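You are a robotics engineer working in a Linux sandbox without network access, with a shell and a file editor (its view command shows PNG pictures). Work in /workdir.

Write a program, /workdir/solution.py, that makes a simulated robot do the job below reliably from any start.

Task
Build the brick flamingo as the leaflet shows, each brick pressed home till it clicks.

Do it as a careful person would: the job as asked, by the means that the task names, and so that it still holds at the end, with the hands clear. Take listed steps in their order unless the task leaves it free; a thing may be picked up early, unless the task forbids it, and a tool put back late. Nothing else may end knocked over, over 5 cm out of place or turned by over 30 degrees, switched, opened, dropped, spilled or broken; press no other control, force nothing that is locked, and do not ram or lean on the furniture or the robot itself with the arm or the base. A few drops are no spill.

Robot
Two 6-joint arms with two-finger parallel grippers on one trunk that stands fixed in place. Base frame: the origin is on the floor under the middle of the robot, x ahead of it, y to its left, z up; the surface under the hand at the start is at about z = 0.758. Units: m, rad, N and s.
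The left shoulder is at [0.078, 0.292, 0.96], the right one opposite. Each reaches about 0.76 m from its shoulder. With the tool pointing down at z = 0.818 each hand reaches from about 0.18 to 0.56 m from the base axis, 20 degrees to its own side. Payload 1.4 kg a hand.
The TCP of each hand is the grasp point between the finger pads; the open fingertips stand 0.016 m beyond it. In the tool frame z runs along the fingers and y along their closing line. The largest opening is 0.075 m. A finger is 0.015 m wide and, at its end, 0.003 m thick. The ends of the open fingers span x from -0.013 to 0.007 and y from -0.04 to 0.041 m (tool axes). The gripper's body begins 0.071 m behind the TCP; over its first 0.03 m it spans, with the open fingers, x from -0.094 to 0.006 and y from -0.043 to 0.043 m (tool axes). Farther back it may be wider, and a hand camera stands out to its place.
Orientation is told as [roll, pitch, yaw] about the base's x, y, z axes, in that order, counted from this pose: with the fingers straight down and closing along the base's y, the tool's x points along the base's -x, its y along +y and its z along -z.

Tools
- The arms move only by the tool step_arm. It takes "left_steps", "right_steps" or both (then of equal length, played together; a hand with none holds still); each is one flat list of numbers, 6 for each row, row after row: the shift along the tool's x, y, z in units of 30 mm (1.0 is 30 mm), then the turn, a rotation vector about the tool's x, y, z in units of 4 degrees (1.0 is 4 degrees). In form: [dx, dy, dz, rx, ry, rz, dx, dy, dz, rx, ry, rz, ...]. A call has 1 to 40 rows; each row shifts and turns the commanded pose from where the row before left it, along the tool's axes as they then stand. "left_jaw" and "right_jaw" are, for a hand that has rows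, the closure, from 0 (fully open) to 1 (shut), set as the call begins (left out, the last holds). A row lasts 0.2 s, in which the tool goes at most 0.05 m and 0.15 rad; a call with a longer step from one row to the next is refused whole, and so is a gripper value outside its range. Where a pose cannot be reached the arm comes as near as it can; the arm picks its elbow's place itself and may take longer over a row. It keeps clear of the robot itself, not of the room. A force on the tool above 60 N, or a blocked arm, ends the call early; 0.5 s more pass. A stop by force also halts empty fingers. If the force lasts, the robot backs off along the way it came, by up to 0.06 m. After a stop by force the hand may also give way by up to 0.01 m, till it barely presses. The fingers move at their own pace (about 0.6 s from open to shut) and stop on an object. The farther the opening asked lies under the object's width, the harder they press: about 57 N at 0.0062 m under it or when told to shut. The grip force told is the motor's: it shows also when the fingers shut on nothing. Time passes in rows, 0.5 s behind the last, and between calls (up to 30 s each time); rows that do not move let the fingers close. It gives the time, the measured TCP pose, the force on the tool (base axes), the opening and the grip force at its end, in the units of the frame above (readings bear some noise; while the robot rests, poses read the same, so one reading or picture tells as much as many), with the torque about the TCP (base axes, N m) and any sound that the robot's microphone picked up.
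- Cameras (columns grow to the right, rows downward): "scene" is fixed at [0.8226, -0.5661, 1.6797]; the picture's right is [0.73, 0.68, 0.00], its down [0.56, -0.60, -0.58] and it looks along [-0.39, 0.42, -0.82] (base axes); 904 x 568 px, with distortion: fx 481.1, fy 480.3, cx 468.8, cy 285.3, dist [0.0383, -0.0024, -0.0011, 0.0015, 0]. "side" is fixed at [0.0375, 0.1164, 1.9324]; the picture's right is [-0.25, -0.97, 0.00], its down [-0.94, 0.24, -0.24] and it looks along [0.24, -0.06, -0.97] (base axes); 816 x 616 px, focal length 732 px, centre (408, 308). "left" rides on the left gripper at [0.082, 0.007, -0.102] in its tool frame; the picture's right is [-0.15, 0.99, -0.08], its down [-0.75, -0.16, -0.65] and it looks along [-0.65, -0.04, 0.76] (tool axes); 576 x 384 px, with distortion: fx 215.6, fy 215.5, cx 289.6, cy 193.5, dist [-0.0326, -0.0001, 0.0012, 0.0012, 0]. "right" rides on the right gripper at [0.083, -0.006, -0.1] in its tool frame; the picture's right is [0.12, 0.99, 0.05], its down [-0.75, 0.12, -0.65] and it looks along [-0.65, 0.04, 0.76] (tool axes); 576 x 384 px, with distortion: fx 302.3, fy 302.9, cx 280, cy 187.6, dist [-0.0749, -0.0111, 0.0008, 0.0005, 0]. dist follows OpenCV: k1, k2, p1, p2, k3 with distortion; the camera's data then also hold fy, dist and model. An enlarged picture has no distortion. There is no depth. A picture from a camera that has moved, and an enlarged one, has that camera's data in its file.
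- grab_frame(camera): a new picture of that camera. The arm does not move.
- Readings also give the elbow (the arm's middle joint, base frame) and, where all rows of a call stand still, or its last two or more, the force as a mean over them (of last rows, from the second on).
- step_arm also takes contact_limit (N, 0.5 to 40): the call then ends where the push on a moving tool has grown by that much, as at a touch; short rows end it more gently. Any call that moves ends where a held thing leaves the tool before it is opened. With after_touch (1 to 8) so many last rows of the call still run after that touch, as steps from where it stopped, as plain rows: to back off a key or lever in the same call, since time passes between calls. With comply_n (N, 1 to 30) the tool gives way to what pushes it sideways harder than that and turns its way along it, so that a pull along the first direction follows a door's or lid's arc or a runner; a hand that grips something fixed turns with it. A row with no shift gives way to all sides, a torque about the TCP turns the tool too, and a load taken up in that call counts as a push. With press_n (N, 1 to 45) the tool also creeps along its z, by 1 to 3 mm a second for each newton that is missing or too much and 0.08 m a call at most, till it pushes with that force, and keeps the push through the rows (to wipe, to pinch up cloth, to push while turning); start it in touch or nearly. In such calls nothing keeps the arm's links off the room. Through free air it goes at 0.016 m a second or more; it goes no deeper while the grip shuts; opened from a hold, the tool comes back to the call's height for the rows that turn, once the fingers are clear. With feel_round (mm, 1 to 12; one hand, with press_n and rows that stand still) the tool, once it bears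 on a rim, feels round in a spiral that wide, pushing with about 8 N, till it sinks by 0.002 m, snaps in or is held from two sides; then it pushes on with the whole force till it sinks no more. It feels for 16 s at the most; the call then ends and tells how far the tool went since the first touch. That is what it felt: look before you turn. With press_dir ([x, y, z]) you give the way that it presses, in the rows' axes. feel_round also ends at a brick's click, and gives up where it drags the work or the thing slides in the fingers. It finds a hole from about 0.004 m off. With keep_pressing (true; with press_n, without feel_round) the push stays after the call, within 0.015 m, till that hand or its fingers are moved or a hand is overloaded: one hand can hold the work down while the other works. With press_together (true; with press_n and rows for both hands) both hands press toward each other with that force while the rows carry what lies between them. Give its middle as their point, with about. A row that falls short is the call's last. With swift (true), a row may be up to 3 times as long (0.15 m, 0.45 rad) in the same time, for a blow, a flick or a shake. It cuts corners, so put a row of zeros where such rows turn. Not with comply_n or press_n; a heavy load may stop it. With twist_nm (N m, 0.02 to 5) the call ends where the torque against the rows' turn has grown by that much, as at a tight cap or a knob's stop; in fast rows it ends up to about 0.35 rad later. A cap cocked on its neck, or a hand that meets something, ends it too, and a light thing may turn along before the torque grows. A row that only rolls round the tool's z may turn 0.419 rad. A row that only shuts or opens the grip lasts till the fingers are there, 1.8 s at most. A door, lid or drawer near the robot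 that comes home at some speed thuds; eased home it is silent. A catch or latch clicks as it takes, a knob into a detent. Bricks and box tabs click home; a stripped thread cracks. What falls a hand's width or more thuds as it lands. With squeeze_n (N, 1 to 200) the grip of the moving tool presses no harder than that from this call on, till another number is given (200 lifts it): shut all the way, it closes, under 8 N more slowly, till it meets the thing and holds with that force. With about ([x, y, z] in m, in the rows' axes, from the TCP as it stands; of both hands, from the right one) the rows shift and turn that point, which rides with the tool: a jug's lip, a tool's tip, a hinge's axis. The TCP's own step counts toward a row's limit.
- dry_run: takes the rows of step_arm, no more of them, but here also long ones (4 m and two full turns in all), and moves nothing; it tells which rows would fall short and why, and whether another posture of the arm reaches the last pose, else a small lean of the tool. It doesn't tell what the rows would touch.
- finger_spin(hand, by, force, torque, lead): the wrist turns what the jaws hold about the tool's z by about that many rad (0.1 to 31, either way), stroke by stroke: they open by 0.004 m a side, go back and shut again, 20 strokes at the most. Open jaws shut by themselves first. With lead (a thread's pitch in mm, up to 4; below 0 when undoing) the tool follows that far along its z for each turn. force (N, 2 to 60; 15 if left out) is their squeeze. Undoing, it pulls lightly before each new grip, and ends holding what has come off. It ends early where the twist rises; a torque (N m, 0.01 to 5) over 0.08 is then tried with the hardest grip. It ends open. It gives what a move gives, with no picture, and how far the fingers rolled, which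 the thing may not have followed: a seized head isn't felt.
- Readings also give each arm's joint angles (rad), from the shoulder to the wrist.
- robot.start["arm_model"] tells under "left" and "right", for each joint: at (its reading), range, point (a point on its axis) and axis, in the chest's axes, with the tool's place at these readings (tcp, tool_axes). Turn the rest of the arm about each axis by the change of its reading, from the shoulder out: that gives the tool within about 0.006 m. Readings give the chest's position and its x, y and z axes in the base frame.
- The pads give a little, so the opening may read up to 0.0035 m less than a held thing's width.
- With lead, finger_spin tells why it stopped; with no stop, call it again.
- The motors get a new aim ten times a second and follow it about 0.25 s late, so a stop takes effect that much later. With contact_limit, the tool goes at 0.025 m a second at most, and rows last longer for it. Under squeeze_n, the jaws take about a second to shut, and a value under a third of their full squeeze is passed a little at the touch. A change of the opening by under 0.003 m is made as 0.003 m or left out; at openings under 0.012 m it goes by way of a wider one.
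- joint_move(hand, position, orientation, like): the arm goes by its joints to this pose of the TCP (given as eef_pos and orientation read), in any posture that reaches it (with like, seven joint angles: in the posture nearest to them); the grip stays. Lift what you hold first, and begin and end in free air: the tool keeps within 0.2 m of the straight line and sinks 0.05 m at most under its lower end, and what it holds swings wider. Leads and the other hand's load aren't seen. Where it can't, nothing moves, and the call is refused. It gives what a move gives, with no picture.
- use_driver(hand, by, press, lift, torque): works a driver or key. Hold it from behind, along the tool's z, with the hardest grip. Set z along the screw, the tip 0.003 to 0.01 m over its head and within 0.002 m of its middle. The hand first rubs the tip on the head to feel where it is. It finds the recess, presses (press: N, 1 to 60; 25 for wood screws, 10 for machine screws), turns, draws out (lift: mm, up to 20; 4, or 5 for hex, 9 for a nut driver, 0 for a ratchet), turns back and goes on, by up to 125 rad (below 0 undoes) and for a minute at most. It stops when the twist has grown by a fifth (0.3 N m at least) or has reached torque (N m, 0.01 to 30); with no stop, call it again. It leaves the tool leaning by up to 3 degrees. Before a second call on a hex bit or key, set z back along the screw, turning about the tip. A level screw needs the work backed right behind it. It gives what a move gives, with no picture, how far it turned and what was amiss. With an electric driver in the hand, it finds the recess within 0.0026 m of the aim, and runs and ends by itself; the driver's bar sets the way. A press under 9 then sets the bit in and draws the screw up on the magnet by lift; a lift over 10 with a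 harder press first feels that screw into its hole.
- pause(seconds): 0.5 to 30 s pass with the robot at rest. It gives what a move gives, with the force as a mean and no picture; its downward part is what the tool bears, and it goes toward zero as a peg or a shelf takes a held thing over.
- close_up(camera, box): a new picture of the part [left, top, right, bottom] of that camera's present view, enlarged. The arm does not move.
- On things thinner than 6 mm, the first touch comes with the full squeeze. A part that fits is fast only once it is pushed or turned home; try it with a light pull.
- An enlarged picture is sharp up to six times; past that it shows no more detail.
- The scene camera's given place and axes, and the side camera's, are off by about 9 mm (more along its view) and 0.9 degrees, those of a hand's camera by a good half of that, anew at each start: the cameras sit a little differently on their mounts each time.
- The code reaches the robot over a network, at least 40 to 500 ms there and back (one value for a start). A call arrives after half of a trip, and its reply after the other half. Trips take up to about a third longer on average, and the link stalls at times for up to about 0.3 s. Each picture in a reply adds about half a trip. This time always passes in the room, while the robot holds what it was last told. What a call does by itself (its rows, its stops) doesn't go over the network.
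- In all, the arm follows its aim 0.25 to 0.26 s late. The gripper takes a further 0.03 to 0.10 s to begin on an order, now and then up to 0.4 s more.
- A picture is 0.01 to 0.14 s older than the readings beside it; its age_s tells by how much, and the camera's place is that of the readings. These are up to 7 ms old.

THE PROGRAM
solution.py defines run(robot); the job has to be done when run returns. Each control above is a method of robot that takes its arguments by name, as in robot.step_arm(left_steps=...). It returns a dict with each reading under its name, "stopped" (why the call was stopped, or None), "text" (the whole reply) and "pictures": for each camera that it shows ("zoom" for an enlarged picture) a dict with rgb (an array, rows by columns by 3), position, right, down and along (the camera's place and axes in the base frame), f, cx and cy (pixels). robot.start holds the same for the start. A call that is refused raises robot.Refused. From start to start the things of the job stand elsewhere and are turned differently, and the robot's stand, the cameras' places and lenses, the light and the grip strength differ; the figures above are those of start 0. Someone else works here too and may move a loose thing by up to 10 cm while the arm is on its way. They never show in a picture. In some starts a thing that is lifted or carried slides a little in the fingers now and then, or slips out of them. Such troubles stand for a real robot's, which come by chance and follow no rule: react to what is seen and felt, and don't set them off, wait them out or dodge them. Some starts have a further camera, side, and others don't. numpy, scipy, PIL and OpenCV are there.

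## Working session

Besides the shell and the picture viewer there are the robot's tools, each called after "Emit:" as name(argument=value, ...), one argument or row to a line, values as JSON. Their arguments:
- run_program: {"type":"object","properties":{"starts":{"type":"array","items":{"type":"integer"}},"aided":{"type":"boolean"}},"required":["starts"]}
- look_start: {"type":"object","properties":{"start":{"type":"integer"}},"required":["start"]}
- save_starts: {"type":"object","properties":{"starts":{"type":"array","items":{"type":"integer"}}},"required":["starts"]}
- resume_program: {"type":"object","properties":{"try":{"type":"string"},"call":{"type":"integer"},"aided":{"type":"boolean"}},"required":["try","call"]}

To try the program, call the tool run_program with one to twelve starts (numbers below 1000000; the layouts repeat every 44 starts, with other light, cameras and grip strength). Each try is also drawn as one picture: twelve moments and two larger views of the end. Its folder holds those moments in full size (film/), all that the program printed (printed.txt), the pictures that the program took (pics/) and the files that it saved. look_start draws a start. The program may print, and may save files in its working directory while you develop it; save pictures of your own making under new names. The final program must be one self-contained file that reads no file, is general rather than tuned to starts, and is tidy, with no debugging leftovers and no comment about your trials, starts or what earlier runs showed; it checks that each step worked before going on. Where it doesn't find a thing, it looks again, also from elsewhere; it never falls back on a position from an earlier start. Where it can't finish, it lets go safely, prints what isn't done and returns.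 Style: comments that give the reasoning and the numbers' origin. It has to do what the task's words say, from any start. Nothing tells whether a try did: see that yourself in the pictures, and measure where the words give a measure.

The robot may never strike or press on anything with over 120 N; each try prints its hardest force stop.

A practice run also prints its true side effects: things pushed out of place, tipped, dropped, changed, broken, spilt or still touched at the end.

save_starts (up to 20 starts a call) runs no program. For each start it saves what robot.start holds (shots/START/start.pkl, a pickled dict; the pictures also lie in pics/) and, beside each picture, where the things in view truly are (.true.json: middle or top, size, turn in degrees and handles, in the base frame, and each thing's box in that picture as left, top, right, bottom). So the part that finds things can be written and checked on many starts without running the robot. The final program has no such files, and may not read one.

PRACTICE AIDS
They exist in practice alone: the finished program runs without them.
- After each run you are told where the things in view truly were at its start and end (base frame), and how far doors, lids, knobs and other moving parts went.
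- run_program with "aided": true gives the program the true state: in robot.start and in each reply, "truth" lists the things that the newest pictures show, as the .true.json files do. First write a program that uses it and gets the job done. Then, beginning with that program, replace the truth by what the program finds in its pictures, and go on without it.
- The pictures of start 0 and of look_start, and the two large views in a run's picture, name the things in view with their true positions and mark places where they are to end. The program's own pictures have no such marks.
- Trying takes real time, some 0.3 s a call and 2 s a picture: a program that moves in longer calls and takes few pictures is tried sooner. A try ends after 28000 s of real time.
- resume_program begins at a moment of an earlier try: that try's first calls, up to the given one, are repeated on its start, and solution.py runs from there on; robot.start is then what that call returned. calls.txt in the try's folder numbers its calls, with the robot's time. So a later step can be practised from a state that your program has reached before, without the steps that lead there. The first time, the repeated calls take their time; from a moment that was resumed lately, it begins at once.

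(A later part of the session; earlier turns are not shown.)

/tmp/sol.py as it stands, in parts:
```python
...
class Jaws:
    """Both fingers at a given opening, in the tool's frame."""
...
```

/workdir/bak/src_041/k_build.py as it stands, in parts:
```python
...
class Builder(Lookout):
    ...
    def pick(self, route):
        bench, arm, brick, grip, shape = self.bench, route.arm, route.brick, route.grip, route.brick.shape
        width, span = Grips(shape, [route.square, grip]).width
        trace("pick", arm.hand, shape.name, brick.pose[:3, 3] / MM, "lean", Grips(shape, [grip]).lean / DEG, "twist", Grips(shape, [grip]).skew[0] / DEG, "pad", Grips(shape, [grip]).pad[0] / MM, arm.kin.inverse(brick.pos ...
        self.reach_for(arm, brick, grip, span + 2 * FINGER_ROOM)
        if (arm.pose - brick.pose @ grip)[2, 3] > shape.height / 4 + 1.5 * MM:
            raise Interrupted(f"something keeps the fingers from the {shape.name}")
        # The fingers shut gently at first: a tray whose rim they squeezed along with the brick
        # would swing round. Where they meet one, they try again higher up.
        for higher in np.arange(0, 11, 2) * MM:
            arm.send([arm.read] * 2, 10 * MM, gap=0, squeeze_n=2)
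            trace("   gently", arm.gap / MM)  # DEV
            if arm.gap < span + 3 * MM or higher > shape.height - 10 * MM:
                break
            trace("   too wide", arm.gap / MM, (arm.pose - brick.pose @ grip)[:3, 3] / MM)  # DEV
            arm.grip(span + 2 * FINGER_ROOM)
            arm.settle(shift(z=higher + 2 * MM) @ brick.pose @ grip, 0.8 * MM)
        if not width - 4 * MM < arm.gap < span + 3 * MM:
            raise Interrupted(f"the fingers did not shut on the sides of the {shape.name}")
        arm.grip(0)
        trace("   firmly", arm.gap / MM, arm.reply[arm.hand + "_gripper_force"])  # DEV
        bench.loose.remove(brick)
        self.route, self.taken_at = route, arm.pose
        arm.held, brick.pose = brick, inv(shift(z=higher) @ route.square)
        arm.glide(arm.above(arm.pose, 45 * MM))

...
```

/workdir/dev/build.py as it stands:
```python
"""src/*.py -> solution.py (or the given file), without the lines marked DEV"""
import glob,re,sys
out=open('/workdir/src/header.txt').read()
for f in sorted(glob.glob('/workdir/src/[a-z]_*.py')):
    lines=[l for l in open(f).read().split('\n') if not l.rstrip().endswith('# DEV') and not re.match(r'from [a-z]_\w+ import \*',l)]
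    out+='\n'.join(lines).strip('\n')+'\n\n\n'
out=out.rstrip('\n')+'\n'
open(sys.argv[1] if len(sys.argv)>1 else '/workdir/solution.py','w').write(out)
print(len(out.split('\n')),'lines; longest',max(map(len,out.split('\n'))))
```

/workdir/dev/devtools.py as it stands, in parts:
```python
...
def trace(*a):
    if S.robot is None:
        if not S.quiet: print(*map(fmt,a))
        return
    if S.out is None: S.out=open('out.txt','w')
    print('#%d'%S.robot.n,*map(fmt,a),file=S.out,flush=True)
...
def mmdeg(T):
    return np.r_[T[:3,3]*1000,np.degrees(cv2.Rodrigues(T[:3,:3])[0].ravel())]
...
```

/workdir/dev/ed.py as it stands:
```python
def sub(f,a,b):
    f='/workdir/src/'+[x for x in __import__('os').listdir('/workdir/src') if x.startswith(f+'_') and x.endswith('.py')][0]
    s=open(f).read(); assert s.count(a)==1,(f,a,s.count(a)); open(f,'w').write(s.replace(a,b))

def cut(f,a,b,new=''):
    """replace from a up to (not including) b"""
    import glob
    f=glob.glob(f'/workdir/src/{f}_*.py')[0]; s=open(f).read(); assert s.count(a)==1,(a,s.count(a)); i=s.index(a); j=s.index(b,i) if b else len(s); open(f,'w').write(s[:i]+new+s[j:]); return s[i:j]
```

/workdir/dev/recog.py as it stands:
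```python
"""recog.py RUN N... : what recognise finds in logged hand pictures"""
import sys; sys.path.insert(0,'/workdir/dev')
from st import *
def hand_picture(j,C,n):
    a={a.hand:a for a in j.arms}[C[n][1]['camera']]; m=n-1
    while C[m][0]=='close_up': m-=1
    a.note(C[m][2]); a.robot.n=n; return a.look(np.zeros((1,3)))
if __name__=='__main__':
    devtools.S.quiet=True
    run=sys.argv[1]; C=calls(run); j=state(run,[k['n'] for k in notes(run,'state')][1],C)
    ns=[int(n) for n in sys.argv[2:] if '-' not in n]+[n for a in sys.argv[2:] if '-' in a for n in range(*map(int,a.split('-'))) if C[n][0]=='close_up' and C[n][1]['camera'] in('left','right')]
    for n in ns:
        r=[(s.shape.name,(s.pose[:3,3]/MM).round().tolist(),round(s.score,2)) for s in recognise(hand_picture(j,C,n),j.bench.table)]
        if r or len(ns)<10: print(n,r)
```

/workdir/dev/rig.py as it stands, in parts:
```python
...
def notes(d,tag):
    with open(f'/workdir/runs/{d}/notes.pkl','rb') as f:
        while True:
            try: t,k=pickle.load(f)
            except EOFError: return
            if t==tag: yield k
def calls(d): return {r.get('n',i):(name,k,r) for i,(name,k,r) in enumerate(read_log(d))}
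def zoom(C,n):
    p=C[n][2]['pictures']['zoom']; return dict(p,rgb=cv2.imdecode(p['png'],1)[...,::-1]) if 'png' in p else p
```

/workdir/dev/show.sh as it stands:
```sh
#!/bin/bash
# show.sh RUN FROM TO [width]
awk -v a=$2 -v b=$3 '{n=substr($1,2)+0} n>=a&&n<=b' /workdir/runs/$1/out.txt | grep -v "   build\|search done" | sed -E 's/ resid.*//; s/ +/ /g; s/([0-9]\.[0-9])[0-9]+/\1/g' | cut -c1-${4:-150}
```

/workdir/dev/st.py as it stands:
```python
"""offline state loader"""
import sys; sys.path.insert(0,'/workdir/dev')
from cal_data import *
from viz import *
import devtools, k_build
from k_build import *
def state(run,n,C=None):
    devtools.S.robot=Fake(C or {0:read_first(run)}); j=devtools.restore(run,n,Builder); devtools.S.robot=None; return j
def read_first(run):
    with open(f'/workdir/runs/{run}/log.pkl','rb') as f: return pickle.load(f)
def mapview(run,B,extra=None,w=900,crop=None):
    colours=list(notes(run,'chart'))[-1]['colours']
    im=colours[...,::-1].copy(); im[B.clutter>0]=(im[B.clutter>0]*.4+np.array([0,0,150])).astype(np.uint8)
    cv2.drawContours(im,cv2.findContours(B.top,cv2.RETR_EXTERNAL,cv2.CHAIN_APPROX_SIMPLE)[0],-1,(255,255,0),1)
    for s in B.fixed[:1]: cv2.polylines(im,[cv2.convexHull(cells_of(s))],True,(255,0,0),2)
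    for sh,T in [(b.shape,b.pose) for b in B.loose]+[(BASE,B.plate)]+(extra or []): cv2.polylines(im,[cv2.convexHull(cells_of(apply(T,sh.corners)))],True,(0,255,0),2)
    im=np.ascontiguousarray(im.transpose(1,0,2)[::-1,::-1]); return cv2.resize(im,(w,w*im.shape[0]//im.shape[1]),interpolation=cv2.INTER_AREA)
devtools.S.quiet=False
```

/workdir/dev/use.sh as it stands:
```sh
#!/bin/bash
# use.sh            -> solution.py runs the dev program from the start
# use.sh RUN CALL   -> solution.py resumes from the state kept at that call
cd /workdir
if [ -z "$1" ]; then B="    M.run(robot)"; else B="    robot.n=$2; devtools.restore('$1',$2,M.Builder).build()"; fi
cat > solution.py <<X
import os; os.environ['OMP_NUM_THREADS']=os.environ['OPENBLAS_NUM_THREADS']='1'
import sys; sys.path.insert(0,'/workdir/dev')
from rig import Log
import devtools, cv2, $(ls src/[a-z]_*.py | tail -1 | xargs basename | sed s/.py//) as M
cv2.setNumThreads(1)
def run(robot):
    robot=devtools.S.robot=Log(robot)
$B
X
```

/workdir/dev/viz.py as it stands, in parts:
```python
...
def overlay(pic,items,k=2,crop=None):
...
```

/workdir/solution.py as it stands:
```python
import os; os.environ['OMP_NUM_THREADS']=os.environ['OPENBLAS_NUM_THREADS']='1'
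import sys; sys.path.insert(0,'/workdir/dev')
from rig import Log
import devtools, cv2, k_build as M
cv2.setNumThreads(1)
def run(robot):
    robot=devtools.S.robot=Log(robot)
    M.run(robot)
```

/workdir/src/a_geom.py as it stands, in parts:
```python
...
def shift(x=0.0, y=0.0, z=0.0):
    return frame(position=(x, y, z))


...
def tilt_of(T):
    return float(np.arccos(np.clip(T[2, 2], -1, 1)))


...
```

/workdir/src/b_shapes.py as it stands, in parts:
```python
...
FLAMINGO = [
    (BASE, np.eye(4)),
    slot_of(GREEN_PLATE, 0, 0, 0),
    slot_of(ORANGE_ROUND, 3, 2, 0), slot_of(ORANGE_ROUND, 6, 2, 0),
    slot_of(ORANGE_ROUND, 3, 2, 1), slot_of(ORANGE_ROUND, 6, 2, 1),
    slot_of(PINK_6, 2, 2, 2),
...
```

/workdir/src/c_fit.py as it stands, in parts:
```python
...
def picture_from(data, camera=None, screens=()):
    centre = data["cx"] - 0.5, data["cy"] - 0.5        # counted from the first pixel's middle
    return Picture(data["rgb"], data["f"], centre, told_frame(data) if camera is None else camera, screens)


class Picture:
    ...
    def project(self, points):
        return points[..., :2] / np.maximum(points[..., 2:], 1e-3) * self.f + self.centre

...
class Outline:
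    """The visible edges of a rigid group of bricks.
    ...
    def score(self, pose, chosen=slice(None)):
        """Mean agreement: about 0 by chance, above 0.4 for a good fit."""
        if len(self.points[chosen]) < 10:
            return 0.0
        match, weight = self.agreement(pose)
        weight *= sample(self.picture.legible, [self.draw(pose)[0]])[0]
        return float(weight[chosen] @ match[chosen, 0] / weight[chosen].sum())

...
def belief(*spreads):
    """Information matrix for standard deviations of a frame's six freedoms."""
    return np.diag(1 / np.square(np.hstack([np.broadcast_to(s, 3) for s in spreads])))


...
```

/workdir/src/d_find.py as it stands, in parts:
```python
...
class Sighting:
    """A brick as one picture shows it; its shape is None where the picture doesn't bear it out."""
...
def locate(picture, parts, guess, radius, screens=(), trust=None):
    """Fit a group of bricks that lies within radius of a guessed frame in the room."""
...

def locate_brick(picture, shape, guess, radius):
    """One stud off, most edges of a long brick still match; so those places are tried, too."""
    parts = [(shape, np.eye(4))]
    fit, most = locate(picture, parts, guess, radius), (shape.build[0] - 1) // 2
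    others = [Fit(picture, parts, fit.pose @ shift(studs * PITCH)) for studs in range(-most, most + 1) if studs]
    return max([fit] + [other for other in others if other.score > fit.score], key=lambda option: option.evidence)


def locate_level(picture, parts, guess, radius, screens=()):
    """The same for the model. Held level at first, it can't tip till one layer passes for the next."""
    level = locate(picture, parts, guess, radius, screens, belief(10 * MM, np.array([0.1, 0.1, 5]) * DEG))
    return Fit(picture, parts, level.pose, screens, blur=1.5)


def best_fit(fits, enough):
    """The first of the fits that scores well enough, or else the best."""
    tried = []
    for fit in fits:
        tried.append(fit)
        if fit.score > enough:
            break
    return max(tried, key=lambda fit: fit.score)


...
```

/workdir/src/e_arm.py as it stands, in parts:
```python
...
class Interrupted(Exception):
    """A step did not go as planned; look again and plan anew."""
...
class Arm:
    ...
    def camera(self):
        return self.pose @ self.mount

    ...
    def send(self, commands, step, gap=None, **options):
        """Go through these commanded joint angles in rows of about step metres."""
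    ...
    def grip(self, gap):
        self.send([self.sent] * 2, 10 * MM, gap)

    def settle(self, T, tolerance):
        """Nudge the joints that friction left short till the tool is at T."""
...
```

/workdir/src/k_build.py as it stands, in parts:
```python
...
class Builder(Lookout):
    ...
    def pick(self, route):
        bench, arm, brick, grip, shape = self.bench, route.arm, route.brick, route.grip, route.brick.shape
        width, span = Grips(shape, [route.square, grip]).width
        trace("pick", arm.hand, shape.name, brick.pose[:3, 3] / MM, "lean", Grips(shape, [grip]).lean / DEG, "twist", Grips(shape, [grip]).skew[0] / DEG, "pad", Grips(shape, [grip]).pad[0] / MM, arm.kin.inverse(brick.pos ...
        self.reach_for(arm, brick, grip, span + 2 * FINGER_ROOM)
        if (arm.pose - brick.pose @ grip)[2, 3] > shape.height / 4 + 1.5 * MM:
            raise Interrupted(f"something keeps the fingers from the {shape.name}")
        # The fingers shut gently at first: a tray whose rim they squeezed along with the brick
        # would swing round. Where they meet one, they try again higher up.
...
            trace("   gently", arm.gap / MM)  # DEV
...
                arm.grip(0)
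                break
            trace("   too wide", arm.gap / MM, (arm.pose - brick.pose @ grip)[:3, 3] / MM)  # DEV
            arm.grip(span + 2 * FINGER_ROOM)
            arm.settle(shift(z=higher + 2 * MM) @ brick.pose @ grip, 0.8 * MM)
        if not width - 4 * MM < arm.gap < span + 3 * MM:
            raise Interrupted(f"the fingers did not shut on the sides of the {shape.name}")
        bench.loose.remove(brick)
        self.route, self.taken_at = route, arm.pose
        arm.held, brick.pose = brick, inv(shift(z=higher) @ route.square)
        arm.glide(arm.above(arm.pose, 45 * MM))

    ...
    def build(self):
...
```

View /tmp/p.png

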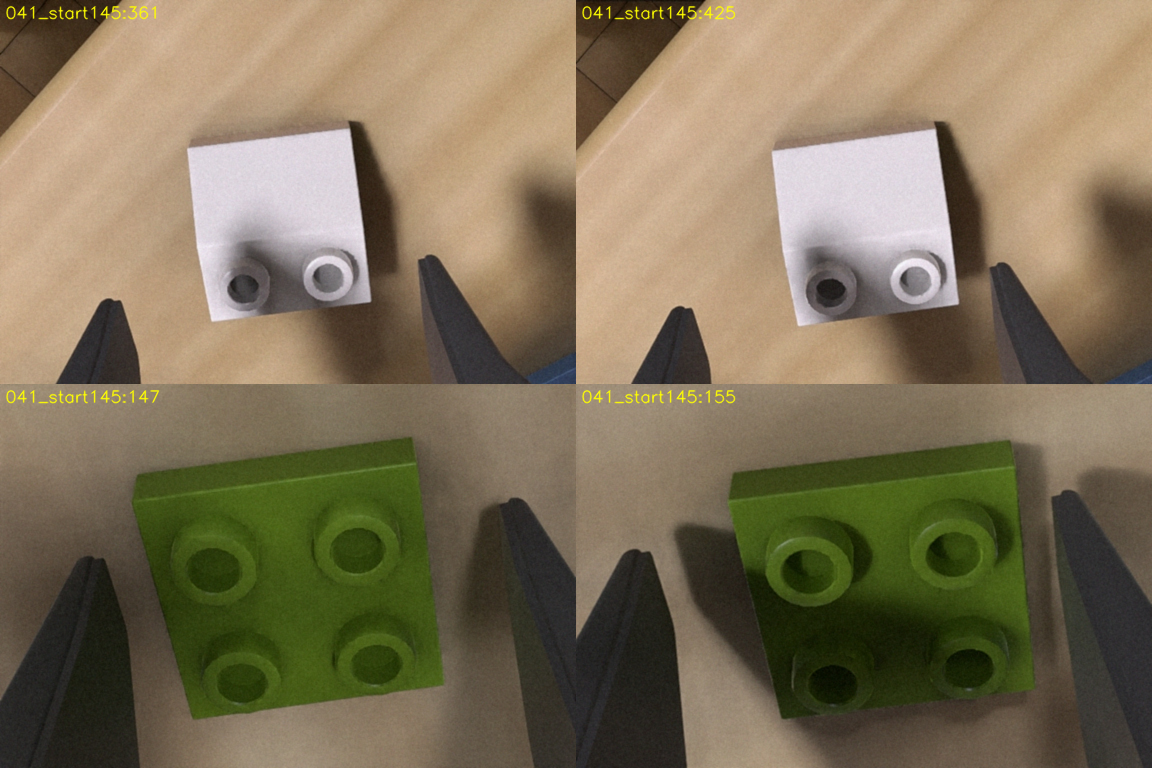

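```bash
cd /workdir && python3 - <<'E'
import sys; sys.path.insert(0,'dev')
from ed import *
cut('k','''        for higher in np.arange(0, 11, 2) * MM:''','''        bench.loose.remove(brick)''','''        for higher in np.arange(0, max(shape.height - 8 * MM, MM), 2 * MM):
            arm.send([arm.read] * 5, 10 * MM, gap=0, squeeze_n=2)
            trace("   gently", arm.gap / MM)  # DEV
            if arm.gap < span + 4 * MM:
                arm.grip(0)
                break
            trace("   too wide", arm.gap / MM, (arm.pose - brick.pose @ grip)[:3, 3] / MM)  # DEV
            arm.grip(span + 2 * FINGER_ROOM)
            arm.settle(shift(z=higher + 2 * MM) @ brick.pose @ grip, 0.8 * MM)
        if not width - 4 * MM < arm.gap < span + 3 * MM:
            raise Interrupted(f"the fingers did not shut on the sides of the {shape.name}")
''')
E
cat src/c_fit.py; cat dev/viz.py
```

```text
from b_shapes import *


# ----------------------------------------------------------------------------
# Pictures, and fitting shapes to their edges
# ----------------------------------------------------------------------------

def told_frame(data):
    """A camera's frame as its data give it: x right, y down, z along the view."""
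    axes = np.array([data["right"], data["down"], data["along"]], float).T
    return frame(Rotation.from_matrix(axes).as_matrix(), data["position"])


def picture_from(data, camera=None, screens=()):
    centre = data["cx"] - 0.5, data["cy"] - 0.5        # counted from the first pixel's middle
    return Picture(data["rgb"], data["f"], centre, told_frame(data) if camera is None else camera, screens)


class Picture:
    """An undistorted picture."""

    def __init__(self, rgb, f, centre, camera, screens=()):
        self.rgb = np.asarray(rgb, np.float32)
        self.size = np.array(self.rgb.shape[1::-1])
        self.f, self.centre = f, np.asarray(centre, float)
        self.camera = camera                  # best known frame of the camera in the room
        self.screens = list(screens)          # (solid, frame in the camera) of what rides in front
        self.cache = {}
        # Where the picture is burnt out no edge can show, so its absence counts for little.
        self.legible = np.float32(np.where(self.smooth(0.8).min(2) > 243, 0.2, 1))

    def project(self, points):
        return points[..., :2] / np.maximum(points[..., 2:], 1e-3) * self.f + self.centre

    def rays(self, pixels):
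        xy = (np.asarray(pixels, float) - self.centre) / self.f
        return np.concatenate([xy, np.ones_like(xy[..., :1])], -1)

    def inside(self, pixels, margin=2):
        return ((pixels >= margin) & (pixels <= self.size - 1 - margin)).all(-1)

    def smooth(self, sigma):
        if sigma not in self.cache:
            self.cache[sigma] = cv2.GaussianBlur(self.rgb, (0, 0), sigma)
        return self.cache[sigma]

    def faint(self, brightness):
        """The colour change per pixel at which an edge begins to count."""
        return 1.2 + 0.012 * brightness

    def directions(self, spread):
        """Edge direction at each pixel as (cos, sin) of twice its angle, so that
        light-to-dark equals dark-to-light; near zero where there is no edge."""
        key = ("directions", spread)
        if key not in self.cache:
            image = self.smooth(0.8)
            gx, gy = (cv2.Scharr(image, -1, *d, scale=1 / 32) for d in ((1, 0), (0, 1)))
            xx, yy, xy = (gx * gx).sum(2), (gy * gy).sum(2), (gx * gy).sum(2)
            power = xx + yy
            scale = 0.6 * power + 0.4 * cv2.GaussianBlur(power, (0, 0), 1.5)
            scale += (1.5 * self.faint(image.mean(2))) ** 2
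            field = np.dstack([(xx - yy) / scale, 2 * xy / scale])
            self.cache[key] = cv2.GaussianBlur(field, (0, 0), spread) if spread else field
        return self.cache[key]


def sample(image, pixels):
    """Image values at an (n, m, 2) array of pixel positions."""
    return cv2.remap(image, np.asarray(pixels, np.float32), None, cv2.INTER_LINEAR,
                     borderMode=cv2.BORDER_REPLICATE)


class Outline:
    """The visible edges of a rigid group of bricks.

    parts: (shape, frame in the group) pairs; pose: the group in the camera
    frame; screens: (solid, frame in the camera) pairs that may stand in front.
    """

    def __init__(self, picture, parts, pose, screens=(), most=2500):
        self.picture = picture
        eye, found = inv(pose)[:3, 3], []
        for index, (shape, T) in enumerate(parts):
            points, tangents, on_stud = shape.edges(apply(inv(T), eye))
            found.append((apply(T, points), tangents @ T[:3, :3].T, on_stud,
                          np.full(len(points), index)))
        points, tangents, on_stud, part = (np.concatenate(column) for column in zip(*found))
        keep = np.flatnonzero(picture.inside(picture.project(apply(pose, points))))
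        others = [(solid, inv(pose) @ T) for solid, T in [*screens, *picture.screens]]
        for solid, T in others + (list(parts) if len(parts) > 1 else []):
            keep = keep[~solid.hides(apply(inv(T), points[keep]), apply(inv(T), eye))]
        self.share = len(keep) / max(len(points), 1)
        if len(keep) > most:
            keep = keep[np.linspace(0, len(keep) - 1, most).astype(int)]
        self.points, self.tangents = points[keep], tangents[keep]
        self.on_stud, self.part = on_stud[keep], part[keep]

    def __len__(self):
        return len(self.points)

    def draw(self, pose):
        """Pixels, edge normals, and weights that discount foreshortened edges."""
        X, t = apply(pose, self.points), self.tangents @ pose[:3, :3].T
        along = t[:, :2] - X[:, :2] / X[:, 2:] * t[:, 2:]
        weight = np.minimum(np.linalg.norm(along, axis=1), 1)
        return self.picture.project(X), unit(along)[:, ::-1] * [1, -1], weight

    def agreement(self, pose, offsets=((0, 0),), spread=0):
        """How well each point's edge direction matches the picture's, from -1
        to 1, for each pixel offset; and the points' weights."""
        pixels, normals, weight = self.draw(pose)
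        field = sample(self.picture.directions(spread), pixels[:, None] + np.asarray(offsets))
        nx, ny = normals[:, :1], normals[:, 1:]
        return field[..., 0] * (nx * nx - ny * ny) + field[..., 1] * 2 * nx * ny, weight

    def score(self, pose, chosen=slice(None)):
        """Mean agreement: about 0 by chance, above 0.4 for a good fit."""
        if len(self.points[chosen]) < 10:
            return 0.0
        match, weight = self.agreement(pose)
        weight *= sample(self.picture.legible, [self.draw(pose)[0]])[0]
        return float(weight[chosen] @ match[chosen, 0] / weight[chosen].sum())

    def slide(self, pose, radius, step=2.0):
        """The best (score, pose) among shifts across the view within radius (m)."""
        if len(self) < 10:
            return 0.0, pose
        middle = apply(pose, self.points.mean(0))
        reach = max(radius * self.picture.f / middle[2], step)
        grid = np.arange(-int(reach / step), int(reach / step) + 1) * step
        offsets = np.stack(np.meshgrid(grid, grid), -1).reshape(-1, 2)
        offsets = offsets[np.hypot(*offsets.T) <= reach + step / 2]
        match, weight = self.agreement(pose, offsets, step / 2)
        scores = weight @ match / weight.sum()
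        best = int(scores.argmax())
        return float(scores[best]), shift(*offsets[best] * middle[2] / self.picture.f) @ pose

    def nearby_edges(self, pixels, normals, reach):
        """Offsets along each normal at which the picture has an edge, with
        their strengths between 0 and 1."""
        steps = np.arange(-reach - 2, reach + 3, dtype=float)
        line = pixels[:, None] + steps[:, None] * normals[:, None]
        side = normals[:, None, ::-1] * [1.2, -1.2]
        image = self.picture.smooth(0.7)
        left, middle, right = (sample(image, line + k * side) for k in (-1, 0, 1))
        profile = (left + middle + right) / 3
        slope = np.linalg.norm(profile[:, 2:] - profile[:, :-2], axis=2) / 2
        before, here, after = slope[:, :-2], slope[:, 1:-1], slope[:, 2:]
        crosswise = np.linalg.norm(right - left, axis=2)[:, 2:-2] / 2.4
        faint = self.picture.faint(profile[:, 2:-2].mean(2))
        strength = here ** 2 / (here ** 2 + 3 * crosswise ** 2 + (1.5 * faint) ** 2)
        strength *= ((here > before) & (here >= after)) * strength
        strength *= np.sqrt(here / (here.max(1, keepdims=True) + 1e-6))
        fraction = (before - after) / (2 * np.minimum(before - 2 * here + after, -1e-6))
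        return steps[2:-2] + np.clip(fraction, -0.5, 0.5), strength


def belief(*spreads):
    """Information matrix for standard deviations of a frame's six freedoms."""
    return np.diag(1 / np.square(np.hstack([np.broadcast_to(s, 3) for s in spreads])))


class Fit:
    """Refines the pose of a group of bricks until its edges lie on the picture's.

    prior is a (pose, information) pair in the group's own axes. Each round
    looks for edges near the drawn ones and narrows how far they may be off.
    """

    def __init__(self, picture, parts, pose, screens=(), prior=None, blur=3.0):
        expected, trust = prior or (pose, belief(20 * MM, 10 * DEG))
        self.pose, self.outline = pose, Outline(picture, parts, pose, screens)
        for count, width in enumerate(np.geomspace(blur, 0.7, 5)):
            if count == 3:
                self.outline = Outline(picture, parts, self.pose, screens)
            if len(self.outline) < 20:
                break
            self.improve(width, expected, trust)
        self.score = self.outline.score(self.pose)
        # Summed over the edges, so that a whole brick beats a part of itself.
        self.evidence = (self.score - 0.4) * len(self.outline)

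    def improve(self, width, expected, trust):
        outline = self.outline
        pixels, normals, weight = outline.draw(self.pose)
        offsets, strength = outline.nearby_edges(pixels, normals, int(2 * width + 2))
        X = apply(self.pose, outline.points)
        push = np.c_[normals, -(normals * X[:, :2]).sum(1) / X[:, 2]] * outline.picture.f / X[:, 2:]
        push = push @ self.pose[:3, :3]
        J = np.c_[push, np.cross(outline.points, push)]
        # Neighbouring points share their errors (bevels, shadows), so each
        # counts as if it were uncertain by a pixel plus 0.3 mm.
        weight = weight / (1 + width ** 2 / 2 + (0.3 * MM * outline.picture.f / X[:, 2]) ** 2)
        to_prior, step = to_twist(inv(self.pose) @ expected), np.zeros(6)
        for _ in range(6):
            chance = strength * np.exp(-0.5 * ((offsets - (J @ step)[:, None]) / width) ** 2)
            chance /= chance.sum(1, keepdims=True) + 0.15
            information = J.T @ (J * (weight * chance.sum(1))[:, None])
            pull = J.T @ (weight * (chance * offsets).sum(1))
            step = np.linalg.solve(information + trust, pull + trust @ to_prior)
        self.pose = self.pose @ from_twist(step)
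from rig import *
from f_calib import *
from montage import montage
NAMES={'light blue base plate':'BASE','light green two-by-two building plate':'GREEN_PLATE','orange round brick':'ORANGE_ROUND','pink two-by-six brick':'PINK_6','pink two-by-four brick':'PINK_4','pink two-by-three brick':'PINK_3','pink round brick':'PINK_ROUND','pink two-by-two building plate':'PINK_PLATE','white two-by-two sloped brick':'WHITE_SLOPE','red two-by-two sloped brick':'RED_SLOPE','black two-by-two sloped brick':'BLACK_SLOPE','white one-by-two brick':'WHITE_1'}
import b_shapes
def true_pose(t):
    sh=getattr(b_shapes,NAMES[t['name']]); y=t['yaw']*DEG
    if sh.name=='white 1x2 brick': y+=np.pi/2
    return sh,shift(t['centre'][0],t['centre'][1],(t['centre'][2]+sum(t['foot_top_z']))/3-(sh.height+.0042)/2)@turn(EZ*y)
def overlay(pic,items,k=2,crop=None):
    im=cv2.resize(pic.rgb[...,::-1].astype(np.uint8),None,fx=k,fy=k,interpolation=cv2.INTER_CUBIC)
    cols=[(0,255,0),(0,255,255),(255,255,0),(0,0,255)]
    allp=[]
    for i,(o,p) in enumerate(items):
        px=o.draw(p)[0] if len(o) else np.zeros((0,2)); allp.append(px)
        for u in (px+.5)*k-.5: cv2.circle(im,(int(u[0]*16),int(u[1]*16)),10,cols[i%4],-1,cv2.LINE_AA,4)
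    if crop and len(allp[0]):
        c=(allp[0].min(0)+allp[0].max(0))/2*k; w=np.ptp(allp[0],axis=0).max()*k*1.25
        im=cv2.resize(cv2.getRectSubPix(im,(int(w),int(w)),(float(c[0]),float(c[1]))),(crop,crop),interpolation=cv2.INTER_AREA)
    return im
def undistorted(p,k=1):
    K=np.array([[p['f'],0,p['cx']-.5],[0,p.get('fy',p['f']),p['cy']-.5],[0,0,1]]); N=K.copy(); N[1,1]=N[0,0]
    N[:2,:2]*=k; N[:2,2]=(N[:2,2]+.5)*k-.5; h,w=p['rgb'].shape[:2]
    m=cv2.initUndistortRectifyMap(K,np.array(p.get('dist',[0.]*5),float),None,N,(w*k,h*k),cv2.CV_32FC1)
    return dict(p,rgb=cv2.remap(np.asarray(p['rgb']),*m,cv2.INTER_CUBIC),f=p['f']*k,cx=p['cx']*k,cy=p['cy']*k)
```

```bash
cd /workdir && cat > /tmp/g2.py <<'E'
import sys; sys.path.insert(0,'/workdir/dev')
from recog import *
devtools.S.quiet=True
run='041_start145'; C=calls(run); j=state(run,359,C)
b=[b for b in j.bench.loose if b.shape is WHITE_SLOPE][0]
ims=[]
for n in (361,425):
    p=hand_picture(j,C,n)
    f=locate_brick(p,b.shape,b.pose,14*MM); s=Sighting(p,b.shape,p.camera@f.pose)
    o=s.fit.outline
    print(f.score,tilt_of(p.camera@f.pose)/DEG,s.fit.score,o.score(s.fit.pose,o.on_stud),o.score(s.fit.pose,~o.on_stud),mmdeg(inv(b.pose)@s.pose))
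    g=locate_level(p,[(b.shape,np.eye(4))],b.pose,14*MM); o=g.outline
    print(' level',g.score,o.score(g.pose,o.on_stud),o.score(g.pose,~o.on_stud),mmdeg(inv(b.pose)@p.camera@g.pose))
    ims+=[overlay(p,[(s.fit.outline,s.fit.pose)],crop=400),overlay(p,[(o,g.pose)],crop=400)]
cv2.imwrite('/tmp/p.png',np.hstack(ims))
E
python3 /tmp/g2.py
```

```text
0.6479019098635298 9.692847441621915 0.649461395420691 0.33635831532255933 0.7744891350773172 [-0.9   0.22 -0.18  1.34  9.48 -0.94]
 level 0.8371581309127125 0.7979248232929647 0.8521255020979666 [ 1.16 -0.07 -1.27  0.26 -1.1  -0.58]
0.6703974342845225 9.311630468270197 0.6694858709914878 0.3987761351525814 0.7774557614886429 [-0.9  -1.8  -0.73  0.67  9.37 -0.39]
 level 0.8390849782349351 0.7354339402428985 0.8786037502205213 [ 1.21 -1.9  -1.6   0.27 -1.09 -0.3 ]
```

View /tmp/p.png

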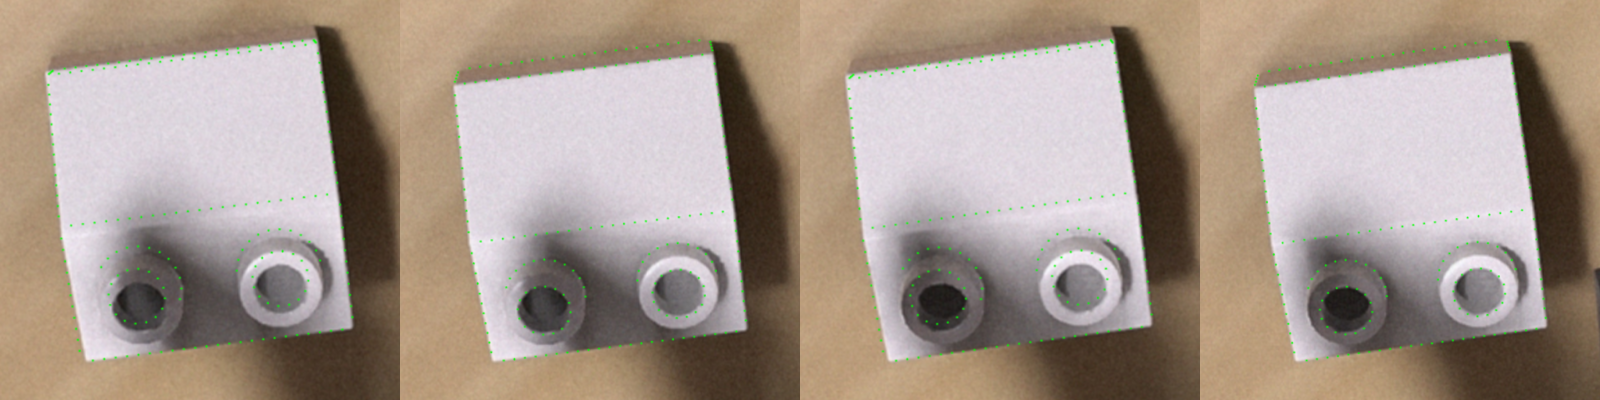

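```bash
cd /workdir && python3 - <<'E'
import sys; sys.path.insert(0,'dev')
from ed import *
cut('d','def locate_brick','def best_fit','''def locate_level(picture, parts, guess, radius, screens=()):
    """The same, but held level at first, so that it can't tip till one edge passes for the next."""
    level = locate(picture, parts, guess, radius, screens, belief(10 * MM, np.array([0.1, 0.1, 5]) * DEG))
    return Fit(picture, parts, level.pose, screens, blur=1.5)


def locate_brick(picture, shape, guess, radius):
    """One stud off, most edges of a long brick still match; so those places are tried, too."""
    parts, most = [(shape, np.eye(4))], (shape.build[0] - 1) // 2
    fit = max((find(picture, parts, guess, radius) for find in (locate_level, locate)), key=lambda option: option.score)
    others = [Fit(picture, parts, fit.pose @ shift(studs * PITCH)) for studs in range(-most, most + 1) if studs]
    return max([fit] + [other for other in others if other.score > fit.score], key=lambda option: option.evidence)


''')
E
python3 /tmp/g2.py; dev/show.sh 041_start143 662 772 170 | grep -v hover | cut -c1-140 | awk '/landed|press|attach|hold/{print; getline; print}' | head -60; dev/show.sh 041_start138 429 460 150 | head -24
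```

```text
0.8371581309127125 1.1316593189270934 0.8369178642872825 0.7984210208978088 0.851603285670414 [ 1.16 -0.07 -1.27  0.25 -1.12 -0.57]
 level 0.8371581309127125 0.7979248232929647 0.8521255020979666 [ 1.16 -0.07 -1.27  0.26 -1.1  -0.58]
0.8390849782349351 1.1237784104986974 0.8391429887713683 0.7358151144057421 0.8785377777318207 [ 1.21 -1.9  -1.6   0.27 -1.1  -0.3 ]
 level 0.8390849782349351 0.7354339402428985 0.8786037502205213 [ 1.21 -1.9  -1.6   0.27 -1.09 -0.3 ]
#673 hold 0.9 [0.4 -0.6 1.1 0.5 -0.5 -0.1] 14.7
#673 deliver [inf 2.8] inf
#675 attach left white 1x2 brick [-0.6 0.6 -0.3 -0.6 0.1 0.4] lean 20.5
#677 hold 0.8 [0.0 0.9 0.5 0.1 0.1 0.0] 14.7
#683 landed
#684 measure 0.8 0.8 off [0.6 -0.5 4.6 -0.2 0.0 -0.2] slip [-0.0 0.0 0.0] place [-0.1 0.0 0.1 0.0] F 6.5
#685 press 12 
#686 measure 0.7 0.8 off [0.6 -0.5 4.6 -0.4 0.1 -0.4] slip [0.0 -0.0 0.0] place [-0.3 -0.6 0.0 0.0] F 2.2
#687 press 26 
#688 measure 0.7 0.8 off [0.5 -0.6 4.6 -0.5 0.1 -0.6] slip [-0.0 0.0 0.0] place [-0.0 -0.2 -0.1 0.0] F 2.9
#695 landed
#696 measure 0.7 0.8 off [0.1 0.5 5.4 0.2 -0.0 -0.1] slip [-0.0 0.0 -0.0] place [-0.1 -0.0 -0.1 0.1] F 2.8
#697 press 12 
#698 measure 0.7 0.8 off [0.1 0.4 5.5 -0.0 0.0 -0.4] slip [-0.0 0.0 -0.0] place [0.2 -1.0 -0.0 0.1] F 6.8
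#699 press 26 
#700 measure 0.7 0.8 off [0.0 0.3 5.5 -0.1 0.1 -0.3] slip [-0.0 0.0 -0.0] place [-0.5 0.3 -0.1 -0.0] F 3.3
#711 landed
#712 measure 0.7 0.8 off [0.2 1.5 5.6 -0.1 0.0 0.1] slip [-0.0 0.0 -0.0] place [-0.3 -0.0 -0.0 -0.0] F 2.4
#713 press 12 
#714 measure 0.6 0.8 off [0.1 1.5 5.6 -0.4 0.1 -0.3] slip [0.0 0.0 -0.0] place [-0.1 -1.3 0.4 0.1] F 4.9
#715 press 26 
#716 measure 0.7 0.7 off [0.1 1.4 5.6 -0.4 0.1 -0.3] slip [0.0 0.0 -0.0] place [0.0 0.0 -0.0 0.0] F 1.1
#729 landed
#730 measure 0.8 0.8 off [0.2 2.0 4.5 -0.3 0.2 -0.0] slip [-0.0 -0.0 -0.0] place [-0.1 -0.2 -0.1 0.0] F 2.4
#731 press 12 
#732 measure 0.8 0.8 off [0.3 2.1 4.5 -0.4 0.1 -0.2] slip [0.0 -0.0 -0.0] place [-0.2 -0.4 0.1 0.0] F 2.4
#733 press 26 
#734 measure 0.8 0.8 off [0.2 2.0 4.5 -0.5 0.1 -0.4] slip [-0.0 -0.0 -0.0] place [-0.0 0.0 -0.1 0.0] F 4.1
#735 press 40 
#736 measure 0.8 0.8 off [0.2 1.9 4.5 -0.5 0.1 -0.4] slip [0.0 0.0 0.0] place [0.5 -0.2 -0.0 0.0] F 0
#737 press 40 
#738 measure 0.8 0.8 off [0.2 1.9 4.5 -0.5 0.2 -0.4] slip [-0.0 0.0 -0.0] place [-0.3 0.1 0.3 0.0] F 5.1
#739 press 40 
#740 measure 0.8 0.8 off [0.2 1.9 4.5 -0.6 0.1 -0.5] slip [0.0 0.0 -0.0] place [-0.1 0.1 0.0 -0.0] F 3.7
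#741 press 47 
#742 measure 0.8 0.8 off [0.2 1.8 4.5 -0.6 0.2 -0.4] slip [-0.0 0.0 -0.0] place [0.2 -0.2 0.1 -0.0] F 4.2
#751 landed
#752 measure 0.7 0.8 off [0.3 1.1 5.8 -0.2 0.0 -0.0] slip [0.0 0.0 -0.0] place [-0.1 -0.1 -0.1 -0.0] F 3.4
#753 press 12 
#754 measure 0.7 0.8 off [0.2 1.1 5.8 -0.4 0.1 -0.3] slip [-0.0 -0.0 -0.0] place [-0.1 -0.4 0.0 0.1] F 4.6
#755 press 26 
#756 measure 0.7 0.8 off [0.2 1.0 5.8 -0.3 0.0 -0.4] slip [0.0 0.0 0.0] place [-0.0 0.0 0.0 0.0] F 5.4
#765 landed
#766 measure 0.8 0.8 off [-0.4 2.5 4.9 0.1 -0.1 -0.1] slip [-0.0 0.0 -0.0] place [-0.1 -1.2 -0.3 0.0] F 1.3
#767 press 12 click
#768 measure 0.7 0.8 off [-0.1 1.2 0.8 0.5 -0.3 -0.3] slip [0.0 0.0 0.0] place [-0.8 0.7 0.2 0.1] F 2.2
#429 left [0.1 -1.2 1.4 0.3 0.3 0.1]
#429 BUILT 9
#429 -- state, built 9 t 858 cpu 65.7
#429 slide plan 0.4 [0.0 0.0 0.0] 0.4 5.3 0
#429 plan (3.6)
#429 pick right red slope [449 -114 757] lean [20] twist 0 pad [-3.0 0.0 15] [0.4 0.6 0.2 -1.2 -0.0 -0.1]
#433 again red slope 0.8 True [1.6 0.1 1.7] 1.0 () 147
#435 down 0.0 [-0.5 6.6 -1.6] [-0.3 -4.0 4.4]
#435 INTERRUPTED the red slope is not between the fingers
#437 -- state, built 9 t 869 cpu 66.3
#437 slide plan 0.4 [0.0 0.0 0.0] 0.4 5.3 0
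#437 plan (9.5)
#437 pick right red slope [451 -114 759] lean [20] twist 0 pad [-3.0 0.0 15] [0.4 0.6 0.1 -1.2 -0.0 -0.2]
#439 again red slope 0.0 False [-3.6 1.6 9.3] 9.5 () -61.4
#439 INTERRUPTED the red slope is no longer there
#441 -- state, built 9 t 874 cpu 67.4
#441 slide plan 0.4 [0.0 0.0 0.0] 0.4 5.3 0
#445 new red slope [355 -82 756] -162 7.3
#445 plan (3.8)
#445 pick right red slope [355 -82 756] lean [20] twist 0 pad [-3.0 0.0 19] [0.5 0.4 0.5 -1.3 0.0 -0.3]
#447 again red slope 0.7 True [2.3 0.5 2.6] 3.0 () 127
#449 down 0.9 [-0.5 -2.0 0.7] [-1.3 0.0 1.2]
#453 settled [0.3 0.4 0.1]
#454 gently 31.7
```

```bash
cd /workdir && dev/show.sh 041_start143 673 770 170 | grep -a measure | cut -c1-110 | head -40; cat > /tmp/m.py <<'E'
import sys; sys.path.insert(0,'/workdir/dev')
from viz import *
ims=[]
for a in sys.argv[1:]:
    run,n=a.split(':'); n=int(n); C=calls(run); k={k['n']:k for k in notes(run,'measure')}[n]; pic=picture_from(zoom(C,n))
    pic.screens=[(Jaws(k['gap']),inv(k['mount']))]; sh=FLAMINGO[k['step']][0]
    parts=[(s,inv(k['slot'])@T) for s,T in FLAMINGO[:k['step']]]
    items=[(Outline(pic,[(sh,np.eye(4))],k['held']),k['held']),(Outline(pic,parts,k['model'],[(sh,k['held'])]),k['model'])]
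    im=overlay(pic,items,k=3); c=pic.project(k['held'][:3,3])*3
    ims.append(cv2.getRectSubPix(im,(640,760),(float(c[0]),float(c[1]-60))))
cv2.imwrite('/tmp/p.png',np.hstack(ims))
E
python3 /tmp/m.py 041_start143:684 041_start143:696 041_start139:624
```

```text
#678 measure 0.7 0.8 off [0.6 4.8 31 0.7 0.5 0.1] slip [0.1 1.2 0.1] place [-0.9 -2.1 0.9 0.2] F 3.3
#680 measure 0.8 0.8 off [-0.6 -2.1 11 -1.3 0.2 -1.1] slip [-0.4 -1.4 0.2] place [-0.7 0.0 0.0 -0.1] F 1
#682 measure 0.8 0.8 off [0.6 -0.5 8.3 -0.5 0.2 -0.2] slip [0.0 0.0 -0.0] place [0.0 0.2 -0.2 -0.0] F 0.1
#684 measure 0.8 0.8 off [0.6 -0.5 4.6 -0.2 0.0 -0.2] slip [-0.0 0.0 0.0] place [-0.1 0.0 0.1 0.0] F 6.5
#686 measure 0.7 0.8 off [0.6 -0.5 4.6 -0.4 0.1 -0.4] slip [0.0 -0.0 0.0] place [-0.3 -0.6 0.0 0.0] F 2.2
#688 measure 0.7 0.8 off [0.5 -0.6 4.6 -0.5 0.1 -0.6] slip [-0.0 0.0 0.0] place [-0.0 -0.2 -0.1 0.0] F 2.9
#690 measure 0.6 0.8 off [0.7 1.4 29 0.0 0.0 -0.0] slip [0.2 0.8 -0.1] place [0.6 -0.3 0.3 0.0] F -2.2
#692 measure 0.8 0.8 off [-1.2 1.5 8.9 -0.0 0.2 0.1] slip [-0.0 0.0 -0.0] place [-0.1 0.3 -0.3 -0.0] F 2.7
#694 measure 0.7 0.8 off [0.2 0.5 10 -0.3 0.3 -0.0] slip [0.0 -0.0 -0.0] place [-0.1 -0.1 0.0 -0.1] F 2.2
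#696 measure 0.7 0.8 off [0.1 0.5 5.4 0.2 -0.0 -0.1] slip [-0.0 0.0 -0.0] place [-0.1 -0.0 -0.1 0.1] F 2.8
#698 measure 0.7 0.8 off [0.1 0.4 5.5 -0.0 0.0 -0.4] slip [-0.0 0.0 -0.0] place [0.2 -1.0 -0.0 0.1] F 6.8
#700 measure 0.7 0.8 off [0.0 0.3 5.5 -0.1 0.1 -0.3] slip [-0.0 0.0 -0.0] place [-0.5 0.3 -0.1 -0.0] F 3.3
#702 measure 0.7 0.8 off [0.4 0.5 29 0.0 -0.2 1.0] slip [0.5 -0.0 -0.4] place [0.2 -0.1 0.8 -0.0] F -1.3
#704 measure 0.7 0.8 off [1.9 1.0 8.9 -0.0 -0.2 1.5] slip [-0.0 0.1 -0.0] place [-0.4 0.3 -0.3 -0.1] F 2
#706 measure 0.7 0.8 off [-0.9 2.7 10 -0.4 0.0 0.4] slip [-0.0 -0.0 -0.0] place [0.5 -0.4 0.2 0.0] F 1.2
#708 measure 0.7 0.8 off [1.7 2.0 5.9 -0.0 -0.0 0.1] slip [0.0 0.0 -0.0] place [-0.6 0.4 -0.3 -0.0] F -2.2
#710 measure 0.6 0.8 off [0.3 1.5 8.5 -0.2 0.1 0.2] slip [0.0 -0.0 -0.0] place [0.1 0.1 -0.1 0.0] F 0.5
#712 measure 0.7 0.8 off [0.2 1.5 5.6 -0.1 0.0 0.1] slip [-0.0 0.0 -0.0] place [-0.3 -0.0 -0.0 -0.0] F 2.4
#714 measure 0.6 0.8 off [0.1 1.5 5.6 -0.4 0.1 -0.3] slip [0.0 0.0 -0.0] place [-0.1 -1.3 0.4 0.1] F 4.9
#716 measure 0.7 0.7 off [0.1 1.4 5.6 -0.4 0.1 -0.3] slip [0.0 0.0 -0.0] place [0.0 0.0 -0.0 0.0] F 1.1
#718 measure 0.6 0.8 off [0.0 2.4 31 -0.1 0.5 -0.7] slip [-0.1 0.2 0.3] place [0.2 0.1 0.0 -0.0] F -2.4
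#720 measure 0.6 0.8 off [-0.2 3.4 9.8 -0.1 0.6 -0.3] slip [0.0 0.1 -0.0] place [-0.1 0.0 -0.1 -0.0] F 2.1
#722 measure 0.6 0.8 off [0.7 2.3 9.0 -0.1 0.1 0.1] slip [-0.0 -0.0 -0.0] place [0.0 0.2 -0.4 -0.0] F 1.6
#724 measure 0.6 0.8 off [0.4 3.0 8.8 -0.4 0.1 -0.1] slip [-0.0 0.0 -0.0] place [0.7 -0.4 0.6 0.1] F 3.2
#726 measure 0.8 0.8 off [-1.8 -0.9 8.3 -1.2 0.4 -1.7] slip [-0.6 -1.1 0.3] place [-0.6 0.2 -0.1 -0.1] F 2.2
#728 measure 0.8 0.8 off [0.0 1.6 9.1 -0.7 0.5 -0.0] slip [0.0 0.0 -0.0] place [-0.2 0.2 -0.0 0.0] F 0.6
#730 measure 0.8 0.8 off [0.2 2.0 4.5 -0.3 0.2 -0.0] slip [-0.0 -0.0 -0.0] place [-0.1 -0.2 -0.1 0.0] F 2.4
#732 measure 0.8 0.8 off [0.3 2.1 4.5 -0.4 0.1 -0.2] slip [0.0 -0.0 -0.0] place [-0.2 -0.4 0.1 0.0] F 2.4
#734 measure 0.8 0.8 off [0.2 2.0 4.5 -0.5 0.1 -0.4] slip [-0.0 -0.0 -0.0] place [-0.0 0.0 -0.1 0.0] F 4.1
#736 measure 0.8 0.8 off [0.2 1.9 4.5 -0.5 0.1 -0.4] slip [0.0 0.0 0.0] place [0.5 -0.2 -0.0 0.0] F 0
#738 measure 0.8 0.8 off [0.2 1.9 4.5 -0.5 0.2 -0.4] slip [-0.0 0.0 -0.0] place [-0.3 0.1 0.3 0.0] F 5.1
#740 measure 0.8 0.8 off [0.2 1.9 4.5 -0.6 0.1 -0.5] slip [0.0 0.0 -0.0] place [-0.1 0.1 0.0 -0.0] F 3.7
#742 measure 0.8 0.8 off [0.2 1.8 4.5 -0.6 0.2 -0.4] slip [-0.0 0.0 -0.0] place [0.2 -0.2 0.1 -0.0] F 4.2
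#744 measure 0.7 0.8 off [0.5 4.4 32 0.0 0.0 0.1] slip [0.3 0.9 -0.2] place [0.1 -0.0 -0.2 0.1] F -2.2
#746 measure 0.7 0.8 off [1.1 5.1 11 -0.0 0.2 0.4] slip [-0.0 0.1 -0.0] place [-0.0 0.0 -0.2 -0.1] F 2.1
#748 measure 0.7 0.8 off [-1.5 1.4 8.5 -0.1 0.1 0.0] slip [-0.0 -0.0 -0.0] place [-0.2 0.0 0.2 -0.0] F 1.6
#750 measure 0.7 0.8 off [0.2 1.0 7.6 -0.5 0.2 0.0] slip [0.0 -0.0 -0.0] place [-0.1 0.0 -0.1 0.0] F 1.5
#752 measure 0.7 0.8 off [0.3 1.1 5.8 -0.2 0.0 -0.0] slip [0.0 0.0 -0.0] place [-0.1 -0.1 -0.1 -0.0] F 3.4
#754 measure 0.7 0.8 off [0.2 1.1 5.8 -0.4 0.1 -0.3] slip [-0.0 -0.0 -0.0] place [-0.1 -0.4 0.0 0.1] F 4.6
#756 measure 0.7 0.8 off [0.2 1.0 5.8 -0.3 0.0 -0.4] slip [0.0 0.0 0.0] place [-0.0 0.0 0.0 0.0] F 5.4
```

View /tmp/p.png

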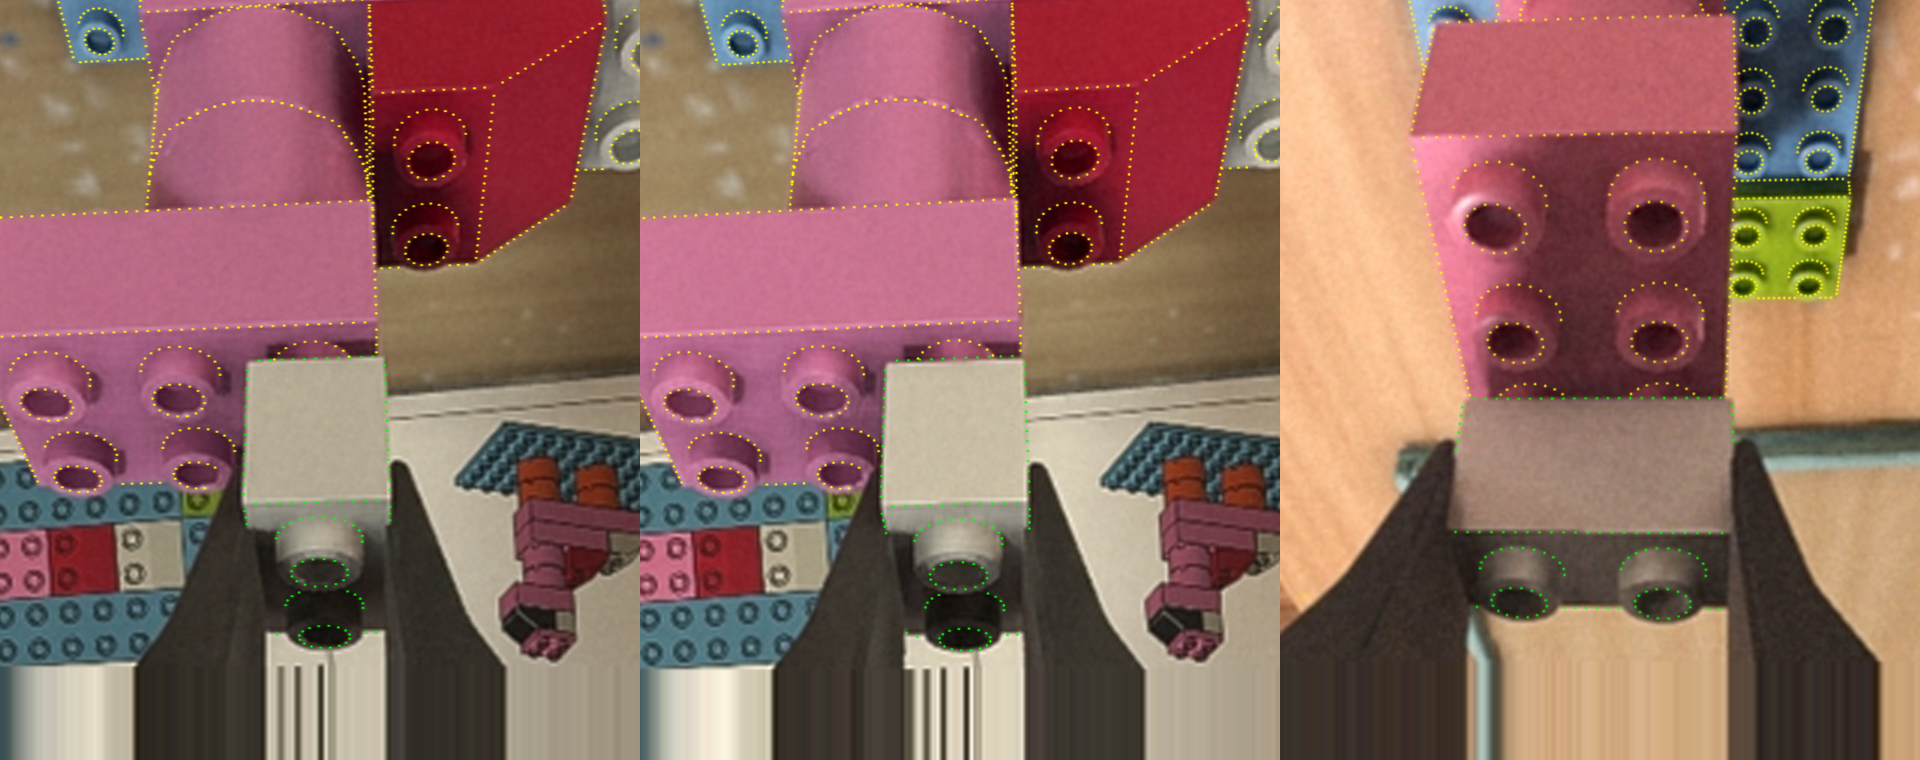

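```bash
cd /workdir && dev/use.sh; python3 dev/build.py /tmp/s.py && python3 dev/lint.py /tmp/s.py; cp -r src bak/src_042
```

```text
2520 lines; longest 127
unused []
unused in edges {'eye'}
unused in fitting {'arm'}
```

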